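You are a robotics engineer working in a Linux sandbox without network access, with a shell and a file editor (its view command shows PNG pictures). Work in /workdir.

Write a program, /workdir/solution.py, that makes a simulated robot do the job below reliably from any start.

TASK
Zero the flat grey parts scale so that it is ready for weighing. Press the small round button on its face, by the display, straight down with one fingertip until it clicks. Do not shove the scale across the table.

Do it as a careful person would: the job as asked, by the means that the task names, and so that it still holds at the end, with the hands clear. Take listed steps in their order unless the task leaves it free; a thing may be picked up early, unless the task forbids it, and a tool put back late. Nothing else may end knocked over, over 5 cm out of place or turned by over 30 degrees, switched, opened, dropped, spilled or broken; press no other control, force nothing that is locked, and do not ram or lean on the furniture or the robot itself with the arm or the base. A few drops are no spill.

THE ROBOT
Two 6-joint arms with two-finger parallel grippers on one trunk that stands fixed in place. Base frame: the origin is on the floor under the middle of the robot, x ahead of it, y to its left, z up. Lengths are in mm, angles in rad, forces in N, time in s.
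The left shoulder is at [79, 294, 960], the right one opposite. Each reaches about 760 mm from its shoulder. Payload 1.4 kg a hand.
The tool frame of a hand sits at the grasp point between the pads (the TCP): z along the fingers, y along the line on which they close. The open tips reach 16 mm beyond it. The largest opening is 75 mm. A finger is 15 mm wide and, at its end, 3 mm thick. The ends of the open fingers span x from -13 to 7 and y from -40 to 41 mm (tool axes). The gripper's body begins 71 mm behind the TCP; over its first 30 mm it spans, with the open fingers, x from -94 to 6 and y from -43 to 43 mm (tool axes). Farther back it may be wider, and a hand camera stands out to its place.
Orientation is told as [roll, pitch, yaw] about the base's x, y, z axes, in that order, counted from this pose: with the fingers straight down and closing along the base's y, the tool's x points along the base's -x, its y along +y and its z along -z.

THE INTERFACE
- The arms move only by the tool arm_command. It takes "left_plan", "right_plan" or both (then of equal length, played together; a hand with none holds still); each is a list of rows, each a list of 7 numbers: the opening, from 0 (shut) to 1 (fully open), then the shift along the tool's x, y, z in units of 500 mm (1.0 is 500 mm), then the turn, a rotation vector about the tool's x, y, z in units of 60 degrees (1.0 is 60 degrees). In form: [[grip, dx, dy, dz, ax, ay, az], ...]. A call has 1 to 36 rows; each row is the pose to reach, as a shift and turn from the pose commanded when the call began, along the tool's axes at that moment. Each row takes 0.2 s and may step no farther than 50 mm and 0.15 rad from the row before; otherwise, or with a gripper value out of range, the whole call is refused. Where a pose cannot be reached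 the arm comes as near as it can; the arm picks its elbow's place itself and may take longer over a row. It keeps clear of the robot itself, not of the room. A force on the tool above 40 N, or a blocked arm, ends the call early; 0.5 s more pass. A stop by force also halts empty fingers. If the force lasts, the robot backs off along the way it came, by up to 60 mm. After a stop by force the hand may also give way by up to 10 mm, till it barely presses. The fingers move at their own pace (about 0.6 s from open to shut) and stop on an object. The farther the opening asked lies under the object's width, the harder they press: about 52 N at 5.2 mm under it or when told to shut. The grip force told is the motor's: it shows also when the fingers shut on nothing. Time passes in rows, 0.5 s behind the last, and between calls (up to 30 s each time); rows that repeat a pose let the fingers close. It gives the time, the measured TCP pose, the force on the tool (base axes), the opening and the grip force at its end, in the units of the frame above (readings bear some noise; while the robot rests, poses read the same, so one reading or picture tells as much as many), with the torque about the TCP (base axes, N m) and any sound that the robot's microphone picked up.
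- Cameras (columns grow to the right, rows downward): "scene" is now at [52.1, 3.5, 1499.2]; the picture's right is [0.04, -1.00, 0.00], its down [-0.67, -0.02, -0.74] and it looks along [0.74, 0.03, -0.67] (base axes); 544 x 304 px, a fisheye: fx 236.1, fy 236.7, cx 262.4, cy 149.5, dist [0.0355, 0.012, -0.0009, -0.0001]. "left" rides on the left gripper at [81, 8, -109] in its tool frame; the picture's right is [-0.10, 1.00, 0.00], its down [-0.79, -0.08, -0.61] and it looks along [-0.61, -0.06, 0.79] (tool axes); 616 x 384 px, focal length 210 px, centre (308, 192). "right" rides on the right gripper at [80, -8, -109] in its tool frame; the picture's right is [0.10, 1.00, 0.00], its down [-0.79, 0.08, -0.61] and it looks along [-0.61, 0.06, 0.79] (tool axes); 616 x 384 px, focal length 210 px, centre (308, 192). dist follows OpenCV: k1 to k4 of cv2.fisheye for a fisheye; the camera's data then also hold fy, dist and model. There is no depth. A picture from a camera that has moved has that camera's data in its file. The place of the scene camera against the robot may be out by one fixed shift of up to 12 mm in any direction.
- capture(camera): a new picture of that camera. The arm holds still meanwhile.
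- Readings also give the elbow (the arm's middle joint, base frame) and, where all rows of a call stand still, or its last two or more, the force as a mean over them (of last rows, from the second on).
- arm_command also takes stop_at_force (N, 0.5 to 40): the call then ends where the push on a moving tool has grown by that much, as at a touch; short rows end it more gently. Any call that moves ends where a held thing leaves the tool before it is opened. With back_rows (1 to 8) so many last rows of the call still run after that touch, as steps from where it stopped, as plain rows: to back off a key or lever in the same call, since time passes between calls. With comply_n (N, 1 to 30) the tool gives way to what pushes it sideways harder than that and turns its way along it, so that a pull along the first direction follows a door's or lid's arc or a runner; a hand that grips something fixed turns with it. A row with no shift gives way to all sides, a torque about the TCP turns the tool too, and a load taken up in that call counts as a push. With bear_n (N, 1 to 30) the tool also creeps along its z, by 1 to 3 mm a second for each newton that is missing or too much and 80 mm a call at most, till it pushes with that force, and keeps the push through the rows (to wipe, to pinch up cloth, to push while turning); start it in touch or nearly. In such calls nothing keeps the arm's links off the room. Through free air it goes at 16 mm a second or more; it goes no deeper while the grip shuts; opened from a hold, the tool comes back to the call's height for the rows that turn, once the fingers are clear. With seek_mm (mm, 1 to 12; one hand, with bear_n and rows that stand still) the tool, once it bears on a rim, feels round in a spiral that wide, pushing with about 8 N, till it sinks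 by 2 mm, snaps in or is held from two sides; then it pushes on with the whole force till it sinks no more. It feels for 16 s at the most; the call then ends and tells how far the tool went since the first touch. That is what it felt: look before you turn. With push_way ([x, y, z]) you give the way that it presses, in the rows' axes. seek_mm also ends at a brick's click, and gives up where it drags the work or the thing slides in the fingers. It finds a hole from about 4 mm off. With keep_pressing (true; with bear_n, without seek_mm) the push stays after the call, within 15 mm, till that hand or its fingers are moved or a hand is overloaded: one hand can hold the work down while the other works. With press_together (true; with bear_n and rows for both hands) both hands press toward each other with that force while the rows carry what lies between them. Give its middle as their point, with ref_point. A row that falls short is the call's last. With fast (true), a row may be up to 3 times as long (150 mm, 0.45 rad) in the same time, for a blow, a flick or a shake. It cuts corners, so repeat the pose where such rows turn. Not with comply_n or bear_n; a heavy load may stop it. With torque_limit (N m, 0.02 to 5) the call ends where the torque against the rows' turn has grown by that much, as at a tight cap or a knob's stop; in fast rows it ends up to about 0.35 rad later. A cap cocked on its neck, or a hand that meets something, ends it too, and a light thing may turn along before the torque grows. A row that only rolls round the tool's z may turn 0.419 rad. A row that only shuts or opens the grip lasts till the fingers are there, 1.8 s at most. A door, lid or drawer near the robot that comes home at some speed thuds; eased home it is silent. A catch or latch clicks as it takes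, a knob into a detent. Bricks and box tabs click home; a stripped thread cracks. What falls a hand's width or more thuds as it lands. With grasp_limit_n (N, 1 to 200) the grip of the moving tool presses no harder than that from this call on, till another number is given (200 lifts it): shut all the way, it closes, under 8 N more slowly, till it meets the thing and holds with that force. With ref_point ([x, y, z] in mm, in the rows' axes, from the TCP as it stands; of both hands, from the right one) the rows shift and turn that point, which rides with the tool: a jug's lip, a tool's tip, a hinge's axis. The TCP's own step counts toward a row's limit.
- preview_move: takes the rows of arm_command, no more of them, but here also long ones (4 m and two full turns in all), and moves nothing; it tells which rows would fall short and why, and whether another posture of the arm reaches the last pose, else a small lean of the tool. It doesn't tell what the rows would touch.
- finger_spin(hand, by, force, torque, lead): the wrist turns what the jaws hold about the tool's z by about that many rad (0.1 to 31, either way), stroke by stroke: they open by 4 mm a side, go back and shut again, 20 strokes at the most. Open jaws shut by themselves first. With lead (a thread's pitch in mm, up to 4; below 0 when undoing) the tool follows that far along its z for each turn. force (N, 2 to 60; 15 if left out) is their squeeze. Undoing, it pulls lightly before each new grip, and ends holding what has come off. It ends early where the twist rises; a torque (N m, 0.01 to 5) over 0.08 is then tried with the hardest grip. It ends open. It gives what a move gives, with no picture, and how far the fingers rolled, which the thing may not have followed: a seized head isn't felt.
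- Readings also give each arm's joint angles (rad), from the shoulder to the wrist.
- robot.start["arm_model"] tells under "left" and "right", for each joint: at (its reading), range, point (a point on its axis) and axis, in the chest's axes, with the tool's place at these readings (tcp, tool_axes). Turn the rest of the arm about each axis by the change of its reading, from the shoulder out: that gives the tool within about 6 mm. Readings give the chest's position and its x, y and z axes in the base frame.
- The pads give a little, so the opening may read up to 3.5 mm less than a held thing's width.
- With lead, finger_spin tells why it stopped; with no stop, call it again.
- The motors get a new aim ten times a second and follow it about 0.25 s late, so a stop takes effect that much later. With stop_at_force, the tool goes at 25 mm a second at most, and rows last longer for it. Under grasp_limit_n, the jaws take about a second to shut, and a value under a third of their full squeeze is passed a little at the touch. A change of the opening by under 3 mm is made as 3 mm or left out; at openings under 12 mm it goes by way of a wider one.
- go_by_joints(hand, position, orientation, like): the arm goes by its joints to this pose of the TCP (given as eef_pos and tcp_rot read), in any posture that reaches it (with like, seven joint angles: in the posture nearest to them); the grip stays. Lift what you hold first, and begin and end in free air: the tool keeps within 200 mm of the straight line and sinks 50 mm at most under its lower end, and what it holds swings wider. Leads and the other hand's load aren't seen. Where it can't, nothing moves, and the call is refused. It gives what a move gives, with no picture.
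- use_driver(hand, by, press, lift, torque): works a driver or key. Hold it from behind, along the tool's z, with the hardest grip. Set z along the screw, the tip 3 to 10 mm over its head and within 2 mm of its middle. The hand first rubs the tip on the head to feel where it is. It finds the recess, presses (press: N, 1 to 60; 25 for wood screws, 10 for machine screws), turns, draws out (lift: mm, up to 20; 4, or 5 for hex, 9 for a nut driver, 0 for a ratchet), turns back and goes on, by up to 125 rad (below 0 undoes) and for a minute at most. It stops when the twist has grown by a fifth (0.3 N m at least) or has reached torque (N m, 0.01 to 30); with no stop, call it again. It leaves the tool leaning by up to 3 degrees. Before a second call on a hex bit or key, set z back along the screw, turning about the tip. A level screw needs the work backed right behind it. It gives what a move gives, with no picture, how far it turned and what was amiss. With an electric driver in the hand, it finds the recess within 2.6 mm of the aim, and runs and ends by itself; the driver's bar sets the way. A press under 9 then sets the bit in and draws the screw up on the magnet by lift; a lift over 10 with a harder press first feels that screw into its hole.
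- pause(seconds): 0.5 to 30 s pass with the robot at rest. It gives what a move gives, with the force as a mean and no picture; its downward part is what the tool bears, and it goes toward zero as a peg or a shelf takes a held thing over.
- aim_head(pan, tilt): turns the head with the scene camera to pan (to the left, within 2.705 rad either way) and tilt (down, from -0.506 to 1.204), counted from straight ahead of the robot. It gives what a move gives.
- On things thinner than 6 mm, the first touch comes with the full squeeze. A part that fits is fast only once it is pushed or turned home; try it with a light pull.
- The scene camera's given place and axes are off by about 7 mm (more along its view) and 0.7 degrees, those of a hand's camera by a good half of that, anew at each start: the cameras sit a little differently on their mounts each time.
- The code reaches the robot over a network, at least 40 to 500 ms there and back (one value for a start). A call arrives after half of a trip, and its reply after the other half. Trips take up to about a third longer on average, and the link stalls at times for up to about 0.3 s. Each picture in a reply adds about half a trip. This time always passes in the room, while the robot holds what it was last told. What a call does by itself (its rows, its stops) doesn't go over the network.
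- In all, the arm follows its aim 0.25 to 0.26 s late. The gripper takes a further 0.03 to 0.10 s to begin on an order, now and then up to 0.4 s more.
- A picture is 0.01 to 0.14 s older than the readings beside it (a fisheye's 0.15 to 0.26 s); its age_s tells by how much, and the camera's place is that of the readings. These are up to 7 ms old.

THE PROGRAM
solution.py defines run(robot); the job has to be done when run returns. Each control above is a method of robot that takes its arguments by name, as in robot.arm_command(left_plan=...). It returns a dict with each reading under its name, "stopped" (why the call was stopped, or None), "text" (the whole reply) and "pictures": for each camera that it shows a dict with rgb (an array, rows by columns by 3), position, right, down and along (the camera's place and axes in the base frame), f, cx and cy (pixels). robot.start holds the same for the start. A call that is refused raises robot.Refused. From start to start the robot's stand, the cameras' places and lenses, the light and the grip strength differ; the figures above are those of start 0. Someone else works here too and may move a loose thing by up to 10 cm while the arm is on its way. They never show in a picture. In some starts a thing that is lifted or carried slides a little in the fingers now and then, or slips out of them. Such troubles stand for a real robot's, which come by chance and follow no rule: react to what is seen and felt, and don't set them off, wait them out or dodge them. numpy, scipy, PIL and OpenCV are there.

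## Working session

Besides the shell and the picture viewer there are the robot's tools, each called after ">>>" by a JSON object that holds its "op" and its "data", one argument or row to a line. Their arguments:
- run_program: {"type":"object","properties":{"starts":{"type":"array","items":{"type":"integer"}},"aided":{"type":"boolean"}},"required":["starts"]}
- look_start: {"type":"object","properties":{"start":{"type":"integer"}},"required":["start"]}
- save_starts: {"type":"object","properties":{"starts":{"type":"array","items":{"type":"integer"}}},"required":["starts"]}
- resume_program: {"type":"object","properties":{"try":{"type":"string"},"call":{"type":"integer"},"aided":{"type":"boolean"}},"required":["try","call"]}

Start 0 reads:
clock: 0.0
left_eef_pos: [344.5, 191.9, 944.8]
left_tcp_rot: [-0.01, -0.001, 0.002]
left_wrist_force: [-0.1, 0.4, 0.4]
left_ft_torque: [-0.02, 0.02, 0.0]
left_gripper_width: 75.1
left_grasp_force: 0.1
left_joint angles: [0.312, 0.284, 0.0, 1.639, 1.215, 1.562, 0.314]
left_elbow: [150.0, 271.0, 1213.0]
right_eef_pos: [311.3, -116.9, 944.5]
right_tcp_rot: [0.01, 0.0, 0.0]
right_wrist_force: [-0.1, 0.0, 0.3]
right_ft_torque: [-0.04, 0.0, -0.02]
right_gripper_width: 75.1
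right_grasp_force: 0.1
right_joint angles: [0.552, 0.291, 0.0, 1.632, 1.215, 1.562, 0.552]
right_elbow: [141.0, -250.1, 1213.1]
chest position: [0.0, -0.0, 960.0]
chest axes: [[1.0, 0.0, 0.0], [0.0, 1.0, 0.0], [0.0, 0.0, 1.0]]
head pan, tilt: [0.035, 0.74]
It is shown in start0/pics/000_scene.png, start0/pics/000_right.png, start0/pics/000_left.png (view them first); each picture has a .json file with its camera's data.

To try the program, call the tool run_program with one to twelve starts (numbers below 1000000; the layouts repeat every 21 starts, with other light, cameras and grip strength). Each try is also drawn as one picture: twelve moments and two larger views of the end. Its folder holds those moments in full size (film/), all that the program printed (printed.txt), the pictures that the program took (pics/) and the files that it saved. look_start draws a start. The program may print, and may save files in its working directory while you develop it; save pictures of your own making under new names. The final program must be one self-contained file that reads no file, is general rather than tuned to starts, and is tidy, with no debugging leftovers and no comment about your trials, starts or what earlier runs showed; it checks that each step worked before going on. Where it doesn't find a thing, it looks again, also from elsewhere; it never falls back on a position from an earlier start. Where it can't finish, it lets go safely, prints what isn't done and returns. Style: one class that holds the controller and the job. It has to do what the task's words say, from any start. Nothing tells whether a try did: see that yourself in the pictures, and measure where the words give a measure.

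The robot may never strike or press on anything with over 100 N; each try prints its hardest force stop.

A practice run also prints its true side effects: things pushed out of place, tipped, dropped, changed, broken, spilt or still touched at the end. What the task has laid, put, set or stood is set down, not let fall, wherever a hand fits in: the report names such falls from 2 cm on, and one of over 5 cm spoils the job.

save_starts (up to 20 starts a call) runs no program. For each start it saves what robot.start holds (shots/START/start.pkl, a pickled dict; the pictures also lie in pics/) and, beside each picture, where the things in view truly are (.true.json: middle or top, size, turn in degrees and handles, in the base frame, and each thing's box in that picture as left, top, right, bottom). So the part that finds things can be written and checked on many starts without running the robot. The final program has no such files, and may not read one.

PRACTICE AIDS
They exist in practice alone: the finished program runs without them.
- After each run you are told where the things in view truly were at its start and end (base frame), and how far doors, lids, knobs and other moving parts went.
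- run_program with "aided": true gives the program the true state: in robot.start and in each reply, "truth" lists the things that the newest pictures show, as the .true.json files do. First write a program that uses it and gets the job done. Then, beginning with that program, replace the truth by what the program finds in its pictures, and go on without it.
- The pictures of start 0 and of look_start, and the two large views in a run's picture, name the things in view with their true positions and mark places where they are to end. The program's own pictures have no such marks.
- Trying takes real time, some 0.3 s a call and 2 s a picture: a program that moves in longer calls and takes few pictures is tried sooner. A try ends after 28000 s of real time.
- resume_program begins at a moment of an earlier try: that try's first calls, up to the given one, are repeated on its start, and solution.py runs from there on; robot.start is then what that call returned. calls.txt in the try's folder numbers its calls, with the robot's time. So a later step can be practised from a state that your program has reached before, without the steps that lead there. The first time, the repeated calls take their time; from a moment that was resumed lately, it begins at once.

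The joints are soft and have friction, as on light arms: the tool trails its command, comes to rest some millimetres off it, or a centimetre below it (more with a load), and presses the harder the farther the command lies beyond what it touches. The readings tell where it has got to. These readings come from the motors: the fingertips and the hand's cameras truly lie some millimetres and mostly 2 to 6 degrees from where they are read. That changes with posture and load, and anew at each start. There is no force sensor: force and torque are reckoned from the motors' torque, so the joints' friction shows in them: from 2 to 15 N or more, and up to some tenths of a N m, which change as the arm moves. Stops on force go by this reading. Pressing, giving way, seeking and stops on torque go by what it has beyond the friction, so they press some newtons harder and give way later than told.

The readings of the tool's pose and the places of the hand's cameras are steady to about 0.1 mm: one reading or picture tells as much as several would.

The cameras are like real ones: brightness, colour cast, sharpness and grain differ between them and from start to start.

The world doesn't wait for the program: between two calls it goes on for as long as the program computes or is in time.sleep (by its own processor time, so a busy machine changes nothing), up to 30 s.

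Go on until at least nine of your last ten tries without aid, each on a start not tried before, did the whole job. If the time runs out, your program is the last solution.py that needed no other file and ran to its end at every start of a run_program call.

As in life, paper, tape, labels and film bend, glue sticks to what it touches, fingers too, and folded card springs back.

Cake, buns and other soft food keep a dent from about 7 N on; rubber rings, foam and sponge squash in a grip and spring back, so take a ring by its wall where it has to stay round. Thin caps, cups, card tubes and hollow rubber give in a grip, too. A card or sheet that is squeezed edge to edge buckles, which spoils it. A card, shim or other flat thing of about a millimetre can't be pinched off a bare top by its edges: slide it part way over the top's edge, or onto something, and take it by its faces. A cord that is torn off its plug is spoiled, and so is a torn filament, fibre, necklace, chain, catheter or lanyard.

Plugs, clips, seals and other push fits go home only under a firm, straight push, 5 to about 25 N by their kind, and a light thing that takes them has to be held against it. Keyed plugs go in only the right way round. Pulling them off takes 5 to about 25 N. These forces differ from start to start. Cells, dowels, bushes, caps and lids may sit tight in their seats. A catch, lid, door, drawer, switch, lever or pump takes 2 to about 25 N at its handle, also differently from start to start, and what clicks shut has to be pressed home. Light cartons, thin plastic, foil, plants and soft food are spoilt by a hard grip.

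```bash
cd /workdir; ls -laR . | head -50; cat start0/pics/*.json; nproc; python -V
```

```text
.:
total 16
drwxr-xr-x  4 agent agent 4096 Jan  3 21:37 .
drwxr-xr-x 22 root  root  4096 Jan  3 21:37 ..
drwxr-xr-x  2 agent agent 4096 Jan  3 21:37 pics
drwxr-xr-x  3 agent agent 4096 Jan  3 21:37 start0

./pics:
total 8
drwxr-xr-x 2 agent agent 4096 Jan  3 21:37 .
drwxr-xr-x 4 agent agent 4096 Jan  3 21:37 ..

./start0:
total 12
drwxr-xr-x 3 agent agent 4096 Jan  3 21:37 .
drwxr-xr-x 4 agent agent 4096 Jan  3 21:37 ..
drwxr-xr-x 2 agent agent 4096 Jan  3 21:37 pics

./start0/pics:
total 988
drwxr-xr-x 2 agent agent   4096 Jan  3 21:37 .
drwxr-xr-x 3 agent agent   4096 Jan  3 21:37 ..
-rw-r--r-- 1 agent agent    198 Jan  1  1970 000_left.json
-rw-r--r-- 1 agent agent 292448 Jan  1  1970 000_left.png
-rw-r--r-- 1 agent agent    197 Jan  1  1970 000_right.json
-rw-r--r-- 1 agent agent 403581 Jan  1  1970 000_right.png
-rw-r--r-- 1 agent agent    268 Jan  1  1970 000_scene.json
-rw-r--r-- 1 agent agent 287256 Jan  1  1970 000_scene.png
{"position": [265.4, 201.8, 1053.9], "right": [0.0976, 0.9952, -0.0081], "down": [0.7866, -0.0722, 0.6133], "along": [0.6097, -0.0662, -0.7899], "f": 210.0, "cx": 308.0, "cy": 192.0, "age_s": 0.046}{"position": [231.3, -125.1, 1052.7], "right": [-0.0957, 0.9953, 0.0123], "down": [0.7876, 0.0682, 0.6124], "along": [0.6087, 0.0683, -0.7904], "f": 210.0, "cx": 308.0, "cy": 192.0, "age_s": 0.033}{"position": [52.1, 3.5, 1499.2], "right": [0.0355, -0.9994, 0.0], "down": [-0.6739, -0.0239, -0.7385], "along": [0.738, 0.0262, -0.6743], "f": 236.1, "cx": 262.4, "cy": 149.5, "fy": 236.7, "dist": [0.0355, 0.012, -0.0009, -0.0001], "model": "fisheye", "age_s": 0.247}2
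Python 3.13.15
```

View /workdir/start0/pics/000_scene.png

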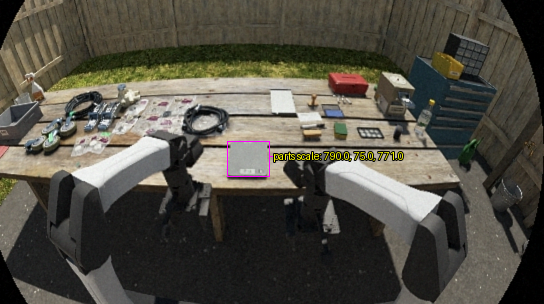

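View /workdir/start0/pics/000_right.png

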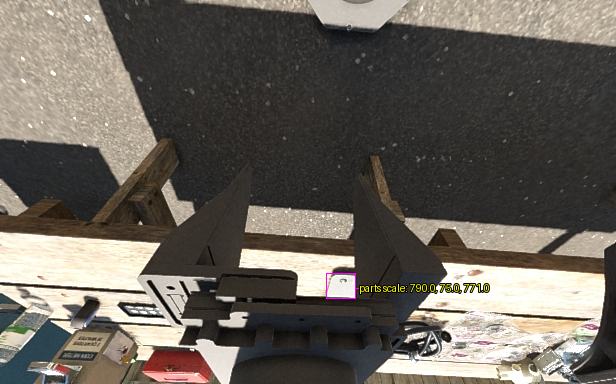

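View /workdir/start0/pics/000_left.png

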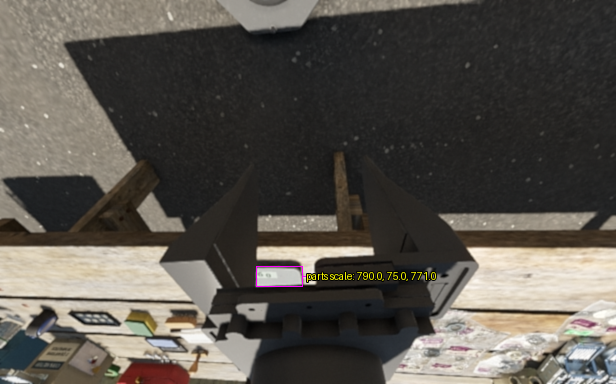

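>>> {"op": "save_starts", "data": {
  "starts": [0,1,2,3,4,5,6,7,8,9,10,11,12,13,14,15,16,17,18,19]
}}

```text
shots/0: start.pkl, pics/000_scene.true.json, pics/000_right.true.json, pics/000_left.true.json
shots/1: start.pkl, pics/000_scene.true.json, pics/000_right.true.json, pics/000_left.true.json
shots/2: start.pkl, pics/000_scene.true.json, pics/000_right.true.json, pics/000_left.true.json
shots/3: start.pkl, pics/000_scene.true.json, pics/000_right.true.json, pics/000_left.true.json
shots/4: start.pkl, pics/000_scene.true.json, pics/000_right.true.json, pics/000_left.true.json
shots/5: start.pkl, pics/000_scene.true.json, pics/000_right.true.json, pics/000_left.true.json
shots/6: start.pkl, pics/000_scene.true.json, pics/000_right.true.json, pics/000_left.true.json
shots/7: start.pkl, pics/000_scene.true.json, pics/000_right.true.json, pics/000_left.true.json
shots/8: start.pkl, pics/000_scene.true.json, pics/000_right.true.json, pics/000_left.true.json
shots/9: start.pkl, pics/000_scene.true.json, pics/000_right.true.json, pics/000_left.true.json
shots/10: start.pkl, pics/000_scene.true.json, pics/000_right.true.json, pics/000_left.true.json
shots/11: start.pkl, pics/000_scene.true.json, pics/000_right.true.json, pics/000_left.true.json
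shots/12: start.pkl, pics/000_scene.true.json, pics/000_right.true.json, pics/000_left.true.json
shots/13: start.pkl, pics/000_scene.true.json, pics/000_right.true.json, pics/000_left.true.json
shots/14: start.pkl, pics/000_scene.true.json, pics/000_right.true.json, pics/000_left.true.json
shots/15: start.pkl, pics/000_scene.true.json, pics/000_right.true.json, pics/000_left.true.json
shots/16: start.pkl, pics/000_scene.true.json, pics/000_right.true.json, pics/000_left.true.json
shots/17: start.pkl, pics/000_scene.true.json, pics/000_right.true.json, pics/000_left.true.json
shots/18: start.pkl, pics/000_scene.true.json, pics/000_right.true.json, pics/000_left.true.json
shots/19: start.pkl, pics/000_scene.true.json, pics/000_right.true.json, pics/000_left.true.json
```

```bash
cd /workdir; ls shots/0 shots/0/pics; cat shots/0/pics/*.true.json; python -c "
import pickle
d=pickle.load(open('shots/0/start.pkl','rb'))
for k,v in d.items():
    if k=='pictures':
        for c,p in v.items(): print(c,{a:(b if a!='rgb' else b.shape) for a,b in p.items()})
    else: print(k,repr(v))
"; for i in $(seq 0 19); do echo; echo $i; cat shots/$i/pics/000_scene.true.json; done
```

```text
shots/0:
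pics
start.pkl

shots/0/pics:
000_left.json
000_left.png
000_left.true.json
000_right.json
000_right.png
000_right.true.json
000_scene.json
000_scene.png
000_scene.true.json
{"time_s": 0.0, "things": [{"name": "parts scale", "centre": [790.0, 75.0, 771.0], "size": [170.0, 220.0, 18.0], "yaw": -87.0, "tilt": 0, "foot_top_z": [762.0, 780.0], "box": [256, 266, 302, 286]}]}{"time_s": 0.0, "things": [{"name": "parts scale", "centre": [790.0, 75.0, 771.0], "size": [170.0, 220.0, 18.0], "yaw": -87.0, "tilt": 0, "foot_top_z": [762.0, 780.0], "box": [326, 273, 355, 298]}]}{"time_s": 0.0, "things": [{"name": "parts scale", "centre": [790.0, 75.0, 771.0], "size": [170.0, 220.0, 18.0], "yaw": -87.0, "tilt": 0, "foot_top_z": [762.0, 780.0], "box": [227, 141, 269, 176]}]}stopped None
text 'clock: 0.0\nleft_eef_pos: [344.5, 191.9, 944.8]\nleft_tcp_rot: [-0.01, -0.001, 0.002]\nleft_wrist_force: [-0.1, 0.4, 0.4]\nleft_ft_torque: [-0.02, 0.02, 0.0]\nleft_gripper_width: 75.1\nleft_grasp_force: 0.1\nleft_joint angles: [0.312, 0.284, 0.0, 1.639, 1.215, 1.562, 0.314]\nleft_elbow: [150.0, 271.0, 1213.0]\nright_eef_pos: [311.3, -116.9, 944.5]\nright_tcp_rot: [0.01, 0.0, 0.0]\nright_wrist_force: [-0.1, 0.0, 0.3]\nright_ft_torque: [-0.04, 0.0, -0.02]\nright_gripper_width: 75.1\nright_grasp_force: 0.1\nright_joint angles: [0.552, 0.291, 0.0, 1.632, 1.215, 1.562, 0.552]\nright_elbow: [141.0, -250.1, 1213.1]\nchest position: [0.0, -0.0, 960.0]\nchest axes: [[1.0, 0.0, 0.0], [0.0, 1.0, 0.0], [0.0, 0.0, 1.0]]\nhead pan, tilt: [0.035, 0.74]'
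clock 0.0
left_eef_pos [344.5, 191.9, 944.8]
left_tcp_rot [-0.01, -0.001, 0.002]
left_wrist_force [-0.1, 0.4, 0.4]
left_ft_torque [-0.02, 0.02, 0.0]
left_gripper_width 75.1
left_grasp_force 0.1
left_joint angles [0.312, 0.284, 0.0, 1.639, 1.215, 1.562, 0.314]
left_elbow [150.0, 271.0, 1213.0]
right_eef_pos [311.3, -116.9, 944.5]
right_tcp_rot [0.01, 0.0, 0.0]
right_wrist_force [-0.1, 0.0, 0.3]
right_ft_torque [-0.04, 0.0, -0.02]
right_gripper_width 75.1
right_grasp_force 0.1
right_joint angles [0.552, 0.291, 0.0, 1.632, 1.215, 1.562, 0.552]
right_elbow [141.0, -250.1, 1213.1]
chest position [0.0, -0.0, 960.0]
chest axes [[1.0, 0.0, 0.0], [0.0, 1.0, 0.0], [0.0, 0.0, 1.0]]
head pan, tilt [0.035, 0.74]
scene {'position': array([  52.1,    3.5, 1499.2]), 'right': array([ 0.0355, -0.9994,  0.    ]), 'down': array([-0.6739, -0.0239, -0.7385]), 'along': array([ 0.738 ,  0.0262, -0.6743]), 'f': 236.1, 'cx': 262.4, 'cy': 149.5, 'fy': 236.7, 'dist': array([ 0.0355,  0.012 , -0.0009, -0.0001]), 'model': 'fisheye', 'age_s': 0.247, 'rgb': (304, 544, 3)}
right {'position': array([ 231.3, -125.1, 1052.7]), 'right': array([-0.0957,  0.9953,  0.0123]), 'down': array([0.7876, 0.0682, 0.6124]), 'along': array([ 0.6087,  0.0683, -0.7904]), 'f': 210.0, 'cx': 308.0, 'cy': 192.0, 'age_s': 0.033, 'rgb': (384, 616, 3)}
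left {'position': array([ 265.4,  201.8, 1053.9]), 'right': array([ 0.0976,  0.9952, -0.0081]), 'down': array([ 0.7866, -0.0722,  0.6133]), 'along': array([ 0.6097, -0.0662, -0.7899]), 'f': 210.0, 'cx': 308.0, 'cy': 192.0, 'age_s': 0.046, 'rgb': (384, 616, 3)}
arm_model {'left': {'at': [0.31329, 0.28449, 0.0, 1.63852, 1.21423, 1.56172, 0.31451], 'range': [[-2.58309, 3.01942], [-1.53589, 2.05949], [0.0, 0.0], [0.03491, 3.05433], [-1.53589, 1.53589], [0.03491, 3.10669], [-2.05949, 2.05949]], 'point': [[60.0, 300.0, -40.9], [79.0, 293.8, 0.0], [79.0, 293.8, 0.0], [149.5, 271.0, 253.4], [388.0, 193.7, 225.2], [425.9, 181.5, 151.4], [388.3, 193.3, 115.9]], 'axis': [[0.0, 0.0, -1.0], [0.3082, 0.9513, 0.0], [0.0, 0.0, 0.0], [0.3082, 0.9513, 0.0], [0.3082, 0.9513, 0.0], [0.9513, -0.3082, 0.0043], [-0.0013, 0.0099, 1.0]], 'slides': [False, False, False, False, False, False, False], 'tcp': [344.5, 192.0, -15.2], 'tool_axes': [[-1.0, -0.0013, -0.0013], [-0.0013, 1.0, -0.0099], [0.0013, -0.0099, -1.0]]}, 'right': {'at': [0.55083, 0.2906, 0.0, 1.63136, 1.21405, 1.56172, 0.551], 'range': [[-2.58309, 3.01942], [-1.53589, 2.05949], [0.0, 0.0], [0.03491, 3.05433], [-1.53589, 1.53589], [0.03491, 3.10669], [-2.05949, 2.05949]], 'point': [[60.0, -300.0, -40.9], [77.0, -289.5, 0.0], [77.0, -289.5, 0.0], [141.5, -249.9, 252.9], [355.1, -118.7, 225.0], [389.1, -97.8, 151.2], [355.4, -118.1, 115.7]], 'axis': [[0.0, 0.0, 1.0], [-0.5235, 0.8521, 0.0], [0.0, 0.0, 0.0], [-0.5235, 0.8521, 0.0], [-0.5235, 0.8521, 0.0], [-0.852, -0.5234, -0.0056], [0.0, 0.0107, -0.9999]], 'slides': [False, False, False, False, False, False, False], 'tcp': [311.4, -116.7, -15.3], 'tool_axes': [[-1.0, 0.0002, 0.0], [0.0002, 0.9999, 0.0107], [0.0, 0.0107, -0.9999]]}}

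0
{"time_s": 0.0, "things": [{"name": "parts scale", "centre": [790.0, 75.0, 771.0], "size": [170.0, 220.0, 18.0], "yaw": -87.0, "tilt": 0, "foot_top_z": [762.0, 780.0], "box": [227, 141, 269, 176]}]}
1
{"time_s": 0.0, "things": [{"name": "parts scale", "centre": [760.0, -45.0, 778.0], "size": [170.0, 220.0, 18.0], "yaw": -94.0, "tilt": 0, "foot_top_z": [769.0, 787.0], "box": [237, 63, 279, 100]}]}
2
{"time_s": 0.0, "things": [{"name": "parts scale tare button", "centre": [688.0, -22.0, 782.0], "handles": [[688.0, -22.0, 783.0]], "moves": "slides", "axis": [0.0, 0.0, -1.0], "now": -0.0, "shut_open": [0.0, 2.0]}, {"name": "parts scale", "centre": [775.0, 31.0, 772.0], "size": [170.0, 220.0, 18.0], "yaw": -92.0, "tilt": 0, "foot_top_z": [763.0, 781.0], "box": [314, 30, 369, 80]}]}
3
{"time_s": 0.0, "things": [{"name": "parts scale", "centre": [800.0, 55.0, 776.0], "size": [170.0, 220.0, 18.0], "yaw": -90.0, "tilt": 0, "foot_top_z": [767.0, 785.0], "box": [137, 201, 183, 246]}]}
4
{"time_s": 0.0, "things": [{"name": "parts scale", "centre": [741.0, -1.0, 776.0], "size": [170.0, 220.0, 18.0], "yaw": -90.0, "tilt": 0, "foot_top_z": [767.0, 785.0], "box": [236, 205, 280, 244]}]}
5
{"time_s": 0.0, "things": [{"name": "parts scale", "centre": [769.0, 88.0, 760.0], "size": [170.0, 220.0, 18.0], "yaw": -88.0, "tilt": 0, "foot_top_z": [751.0, 769.0], "box": [342, 148, 391, 197]}]}
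6
{"time_s": 0.0, "things": [{"name": "parts scale", "centre": [786.0, -26.0, 778.0], "size": [170.0, 220.0, 18.0], "yaw": -95.0, "tilt": 0, "foot_top_z": [769.0, 787.0], "box": [338, 167, 380, 216]}]}
7
{"time_s": 0.0, "things": [{"name": "parts scale tare button", "centre": [675.0, -96.0, 773.0], "handles": [[675.0, -96.0, 774.0]], "moves": "slides", "axis": [0.0, 0.0, -1.0], "now": -0.0, "shut_open": [0.0, 2.0]}, {"name": "parts scale", "centre": [765.0, -47.0, 763.0], "size": [170.0, 220.0, 18.0], "yaw": -94.0, "tilt": 0, "foot_top_z": [754.0, 772.0], "box": [346, 107, 395, 158]}]}
8
{"time_s": 0.0, "things": [{"name": "parts scale", "centre": [749.0, -27.0, 765.0], "size": [170.0, 220.0, 18.0], "yaw": -94.0, "tilt": 0, "foot_top_z": [756.0, 774.0], "box": [344, 51, 400, 99]}]}
9
{"time_s": 0.0, "things": [{"name": "parts scale", "centre": [783.0, 114.0, 770.0], "size": [170.0, 220.0, 18.0], "yaw": -85.0, "tilt": 0, "foot_top_z": [761.0, 779.0], "box": [201, 163, 243, 203]}]}
10
{"time_s": 0.0, "things": [{"name": "parts scale tare button", "centre": [689.0, -53.0, 780.0], "handles": [[689.0, -53.0, 782.0]], "moves": "slides", "axis": [0.0, 0.0, -1.0], "now": -0.0, "shut_open": [0.0, 2.0]}, {"name": "parts scale", "centre": [775.0, 1.0, 770.0], "size": [170.0, 220.0, 18.0], "yaw": -90.0, "tilt": 0, "foot_top_z": [761.0, 779.0], "box": [298, 179, 337, 224]}]}
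11
{"time_s": 0.0, "things": [{"name": "parts scale tare button", "centre": [689.0, -86.0, 779.0], "handles": [[689.0, -86.0, 780.0]], "moves": "slides", "axis": [0.0, 0.0, -1.0], "now": -0.0, "shut_open": [0.0, 2.0]}, {"name": "parts scale", "centre": [779.0, -38.0, 768.0], "size": [170.0, 220.0, 18.0], "yaw": -95.0, "tilt": 0, "foot_top_z": [759.0, 777.0], "box": [267, 73, 312, 113]}]}
12
{"time_s": 0.0, "things": [{"name": "parts scale", "centre": [774.0, 83.0, 768.0], "size": [170.0, 220.0, 18.0], "yaw": -85.0, "tilt": 0, "foot_top_z": [759.0, 777.0], "box": [201, 188, 245, 230]}]}
13
{"time_s": 0.0, "things": [{"name": "parts scale tare button", "centre": [664.0, 2.0, 770.0], "handles": [[664.0, 2.0, 771.0]], "moves": "slides", "axis": [0.0, 0.0, -1.0], "now": -0.0, "shut_open": [0.0, 2.0]}, {"name": "parts scale", "centre": [751.0, 55.0, 760.0], "size": [170.0, 220.0, 18.0], "yaw": -91.0, "tilt": 0, "foot_top_z": [751.0, 769.0], "box": [155, 167, 200, 217]}]}
14
{"time_s": 0.0, "things": [{"name": "parts scale tare button", "centre": [669.0, -49.0, 785.0], "handles": [[669.0, -49.0, 787.0]], "moves": "slides", "axis": [0.0, 0.0, -1.0], "now": -0.0, "shut_open": [0.0, 2.0]}, {"name": "parts scale", "centre": [758.0, 1.0, 775.0], "size": [170.0, 220.0, 18.0], "yaw": -93.0, "tilt": 0, "foot_top_z": [766.0, 784.0], "box": [155, 90, 203, 138]}]}
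15
{"time_s": 0.0, "things": [{"name": "parts scale", "centre": [771.0, -6.0, 771.0], "size": [170.0, 220.0, 18.0], "yaw": -94.0, "tilt": 0, "foot_top_z": [762.0, 780.0], "box": [195, 169, 238, 209]}]}
16
{"time_s": 0.0, "things": [{"name": "parts scale tare button", "centre": [649.0, 48.0, 778.0], "handles": [[649.0, 48.0, 779.0]], "moves": "slides", "axis": [0.0, 0.0, -1.0], "now": -0.0, "shut_open": [0.0, 2.0]}, {"name": "parts scale", "centre": [729.0, 111.0, 768.0], "size": [170.0, 220.0, 18.0], "yaw": -84.0, "tilt": 0, "foot_top_z": [759.0, 777.0], "box": [146, 118, 192, 165]}]}
17
{"time_s": 0.0, "things": [{"name": "parts scale", "centre": [746.0, 116.0, 765.0], "size": [170.0, 220.0, 18.0], "yaw": -87.0, "tilt": 0, "foot_top_z": [756.0, 774.0], "box": [171, 68, 217, 113]}]}
18
{"time_s": 0.0, "things": [{"name": "parts scale tare button", "centre": [678.0, 66.0, 780.0], "handles": [[678.0, 66.0, 781.0]], "moves": "slides", "axis": [0.0, 0.0, -1.0], "now": -0.0, "shut_open": [0.0, 2.0]}, {"name": "parts scale", "centre": [759.0, 128.0, 770.0], "size": [170.0, 220.0, 18.0], "yaw": -85.0, "tilt": 0, "foot_top_z": [761.0, 779.0], "box": [137, 192, 184, 245]}]}
19
{"time_s": 0.0, "things": [{"name": "parts scale tare button", "centre": [664.0, -20.0, 786.0], "handles": [[664.0, -20.0, 787.0]], "moves": "slides", "axis": [0.0, 0.0, -1.0], "now": -0.0, "shut_open": [0.0, 2.0]}, {"name": "parts scale", "centre": [751.0, 32.0, 775.0], "size": [170.0, 220.0, 18.0], "yaw": -92.0, "tilt": 0, "foot_top_z": [766.0, 784.0], "box": [138, 49, 190, 100]}]}
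```

>>> {"op": "save_starts", "data": {
  "starts": [20,21,22,23,24,25,26,27,28,29,30,31,32,33,34,35,36,37,38,39]
}}

```text
shots/20: start.pkl, pics/000_scene.true.json, pics/000_right.true.json, pics/000_left.true.json
shots/21: start.pkl, pics/000_scene.true.json, pics/000_right.true.json, pics/000_left.true.json
shots/22: start.pkl, pics/000_scene.true.json, pics/000_right.true.json, pics/000_left.true.json
shots/23: start.pkl, pics/000_scene.true.json, pics/000_right.true.json, pics/000_left.true.json
shots/24: start.pkl, pics/000_scene.true.json, pics/000_right.true.json, pics/000_left.true.json
shots/25: start.pkl, pics/000_scene.true.json, pics/000_right.true.json, pics/000_left.true.json
shots/26: start.pkl, pics/000_scene.true.json, pics/000_right.true.json, pics/000_left.true.json
shots/27: start.pkl, pics/000_scene.true.json, pics/000_right.true.json, pics/000_left.true.json
shots/28: start.pkl, pics/000_scene.true.json, pics/000_right.true.json, pics/000_left.true.json
shots/29: start.pkl, pics/000_scene.true.json, pics/000_right.true.json, pics/000_left.true.json
shots/30: start.pkl, pics/000_scene.true.json, pics/000_right.true.json, pics/000_left.true.json
shots/31: start.pkl, pics/000_scene.true.json, pics/000_right.true.json, pics/000_left.true.json
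shots/32: start.pkl, pics/000_scene.true.json, pics/000_right.true.json, pics/000_left.true.json
shots/33: start.pkl, pics/000_scene.true.json, pics/000_right.true.json, pics/000_left.true.json
shots/34: start.pkl, pics/000_scene.true.json, pics/000_right.true.json, pics/000_left.true.json
shots/35: start.pkl, pics/000_scene.true.json, pics/000_right.true.json, pics/000_left.true.json
shots/36: start.pkl, pics/000_scene.true.json, pics/000_right.true.json, pics/000_left.true.json
shots/37: start.pkl, pics/000_scene.true.json, pics/000_right.true.json, pics/000_left.true.json
shots/38: start.pkl, pics/000_scene.true.json, pics/000_right.true.json, pics/000_left.true.json
shots/39: start.pkl, pics/000_scene.true.json, pics/000_right.true.json, pics/000_left.true.json
```

```bash
cd /workdir; mkdir -p dev; cat > dev/mont.py <<'E'
import pickle,cv2,numpy as np,sys
def mont(ims,n):
    while len(ims)%n: ims.append(np.zeros_like(ims[0]))
    return np.vstack([np.hstack(ims[i:i+n]) for i in range(0,len(ims),n)])
if __name__=='__main__':
  for k,rng in enumerate([range(0,12),range(12,24)]):
    ims=[]
    for i in rng:
        d=pickle.load(open(f'shots/{i}/start.pkl','rb'))
        im=d['pictures']['scene']['rgb'][...,::-1].copy()
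        cv2.putText(im,str(i),(5,20),0,0.7,(0,255,255),2)
        ims.append(im)
        print(i,d['head pan, tilt'],d['pictures']['scene']['position'],d['pictures']['scene']['f'],d['left_eef_pos'],d['right_eef_pos'],d['chest position'],im.shape,d['pictures']['left']['f'])
    cv2.imwrite(f'dev/m{k}.png',mont(ims,3))
E
python dev/mont.py
```

```text
0 [0.035, 0.74] [  52.1    3.5 1499.2] 236.1 [344.5, 191.9, 944.8] [311.3, -116.9, 944.5] [0.0, -0.0, 960.0] (304, 544, 3) 210.0
1 [-0.098, 1.058] [  29.5   -7.4 1471.3] 236.1 [260.7, 72.9, 974.9] [283.2, -177.0, 1005.2] [0.1, 0.2, 959.9] (304, 544, 3) 210.0
2 [0.457, 1.201] [  10.7   28.  1461.4] 236.1 [299.3, 147.6, 986.3] [310.1, -120.1, 945.4] [0.1, 0.1, 960.0] (304, 544, 3) 210.0
3 [-0.476, 0.536] [  49.5  -49.3 1520.2] 236.1 [256.7, 90.9, 1000.4] [310.3, -121.0, 949.7] [-0.0, 0.1, 959.9] (304, 544, 3) 210.0
4 [-0.003, 0.52] [ 6.2000e+01 -4.0000e-01  1.5219e+03] 236.1 [363.4, 156.6, 949.9] [292.1, -160.3, 1010.9] [-0.1, -0.0, 960.0] (304, 544, 3) 210.0
5 [0.679, 0.792] [  28.    59.8 1494.1] 236.1 [285.7, 171.2, 988.0] [366.9, -145.6, 933.7] [0.1, -0.0, 960.1] (304, 544, 3) 210.0
6 [0.463, 0.667] [  45.3   45.6 1506.5] 236.1 [323.4, 90.3, 951.8] [340.4, -198.7, 951.7] [-0.0, 0.0, 959.8] (304, 544, 3) 210.0
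7 [0.557, 0.969] [  24.4   43.8 1478.3] 236.1 [312.2, 110.6, 993.6] [341.6, -197.3, 966.0] [0.1, -0.0, 960.0] (304, 544, 3) 210.0
8 [0.559, 1.201] [   7.6   33.5 1461.4] 236.1 [325.9, 66.3, 938.9] [358.6, -239.9, 964.8] [-0.1, 0.1, 960.0] (304, 544, 3) 210.0
9 [-0.084, 0.649] [  56.5   -8.6 1508.3] 236.1 [282.8, 179.0, 1018.4] [309.3, -122.3, 977.8] [0.1, 0.1, 960.0] (304, 544, 3) 210.0
10 [0.291, 0.611] [  54.1   30.1 1512.3] 236.1 [323.9, 76.8, 944.5] [335.9, -207.5, 943.6] [-0.0, -0.1, 960.1] (304, 544, 3) 210.0
11 [0.105, 1.011] [  33.3    8.3 1475. ] 236.1 [317.2, 108.9, 985.8] [356.2, -170.5, 941.9] [0.1, -0.0, 960.1] (304, 544, 3) 210.0
12 [-0.096, 0.569] [  59.8  -10.1 1516.7] 236.1 [344.0, 194.2, 941.6] [305.2, -131.5, 986.4] [-0.1, 0.0, 960.0] (304, 544, 3) 210.0
13 [-0.401, 0.703] [  46.3  -39.1 1502.9] 236.1 [312.5, 114.9, 963.7] [353.6, -170.8, 932.6] [0.0, 0.0, 960.0] (304, 544, 3) 210.0
14 [-0.443, 0.988] [  27.7  -34.9 1476.8] 236.1 [316.4, 101.0, 948.6] [294.1, -156.4, 978.1] [0.2, -0.1, 960.1] (304, 544, 3) 210.0
15 [-0.257, 0.656] [  53.2  -26.1 1507.7] 236.1 [265.5, 61.6, 967.2] [293.5, -157.5, 989.2] [-0.1, 0.1, 960.1] (304, 544, 3) 210.0
16 [-0.386, 0.895] [  35.9  -33.3 1484.6] 236.1 [307.9, 130.6, 976.4] [268.0, -63.0, 981.4] [0.0, 0.1, 960.1] (304, 544, 3) 210.0
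17 [-0.216, 1.079] [  26.4  -15.9 1469.7] 236.1 [286.7, 172.2, 1010.9] [324.1, -80.2, 938.5] [0.2, -0.1, 960.0] (304, 544, 3) 210.0
18 [-0.412, 0.609] [  49.9  -42.  1512.4] 236.1 [336.6, 206.0, 987.2] [324.5, -70.3, 942.9] [-0.0, 0.1, 959.9] (304, 544, 3) 210.0
19 [-0.454, 1.15] [  14.9  -29.6 1464.6] 236.1 [298.3, 148.6, 1021.2] [313.3, -111.0, 981.4] [-0.1, -0.0, 960.1] (304, 544, 3) 210.0
20 [-0.323, 1.0] [  30.3  -25.5 1475.8] 236.1 [339.2, 204.3, 943.5] [308.9, -124.6, 992.8] [0.1, 0.1, 959.9] (304, 544, 3) 210.0
21 [0.414, 1.201] [  11.8   25.4 1461.3] 236.1 [388.7, 220.6, 944.7] [319.3, -92.7, 944.7] [-0.0, 0.1, 960.0] (304, 544, 3) 210.0
22 [0.375, 0.506] [  54.9   39.8 1523.4] 236.1 [308.8, 118.0, 990.7] [352.1, -175.0, 934.6] [0.1, -0.1, 959.9] (304, 544, 3) 210.0
23 [-0.429, 0.586] [  50.   -44.  1514.8] 236.1 [253.7, 102.7, 1007.1] [288.4, -167.3, 1022.1] [0.0, -0.2, 959.8] (304, 544, 3) 210.0
```

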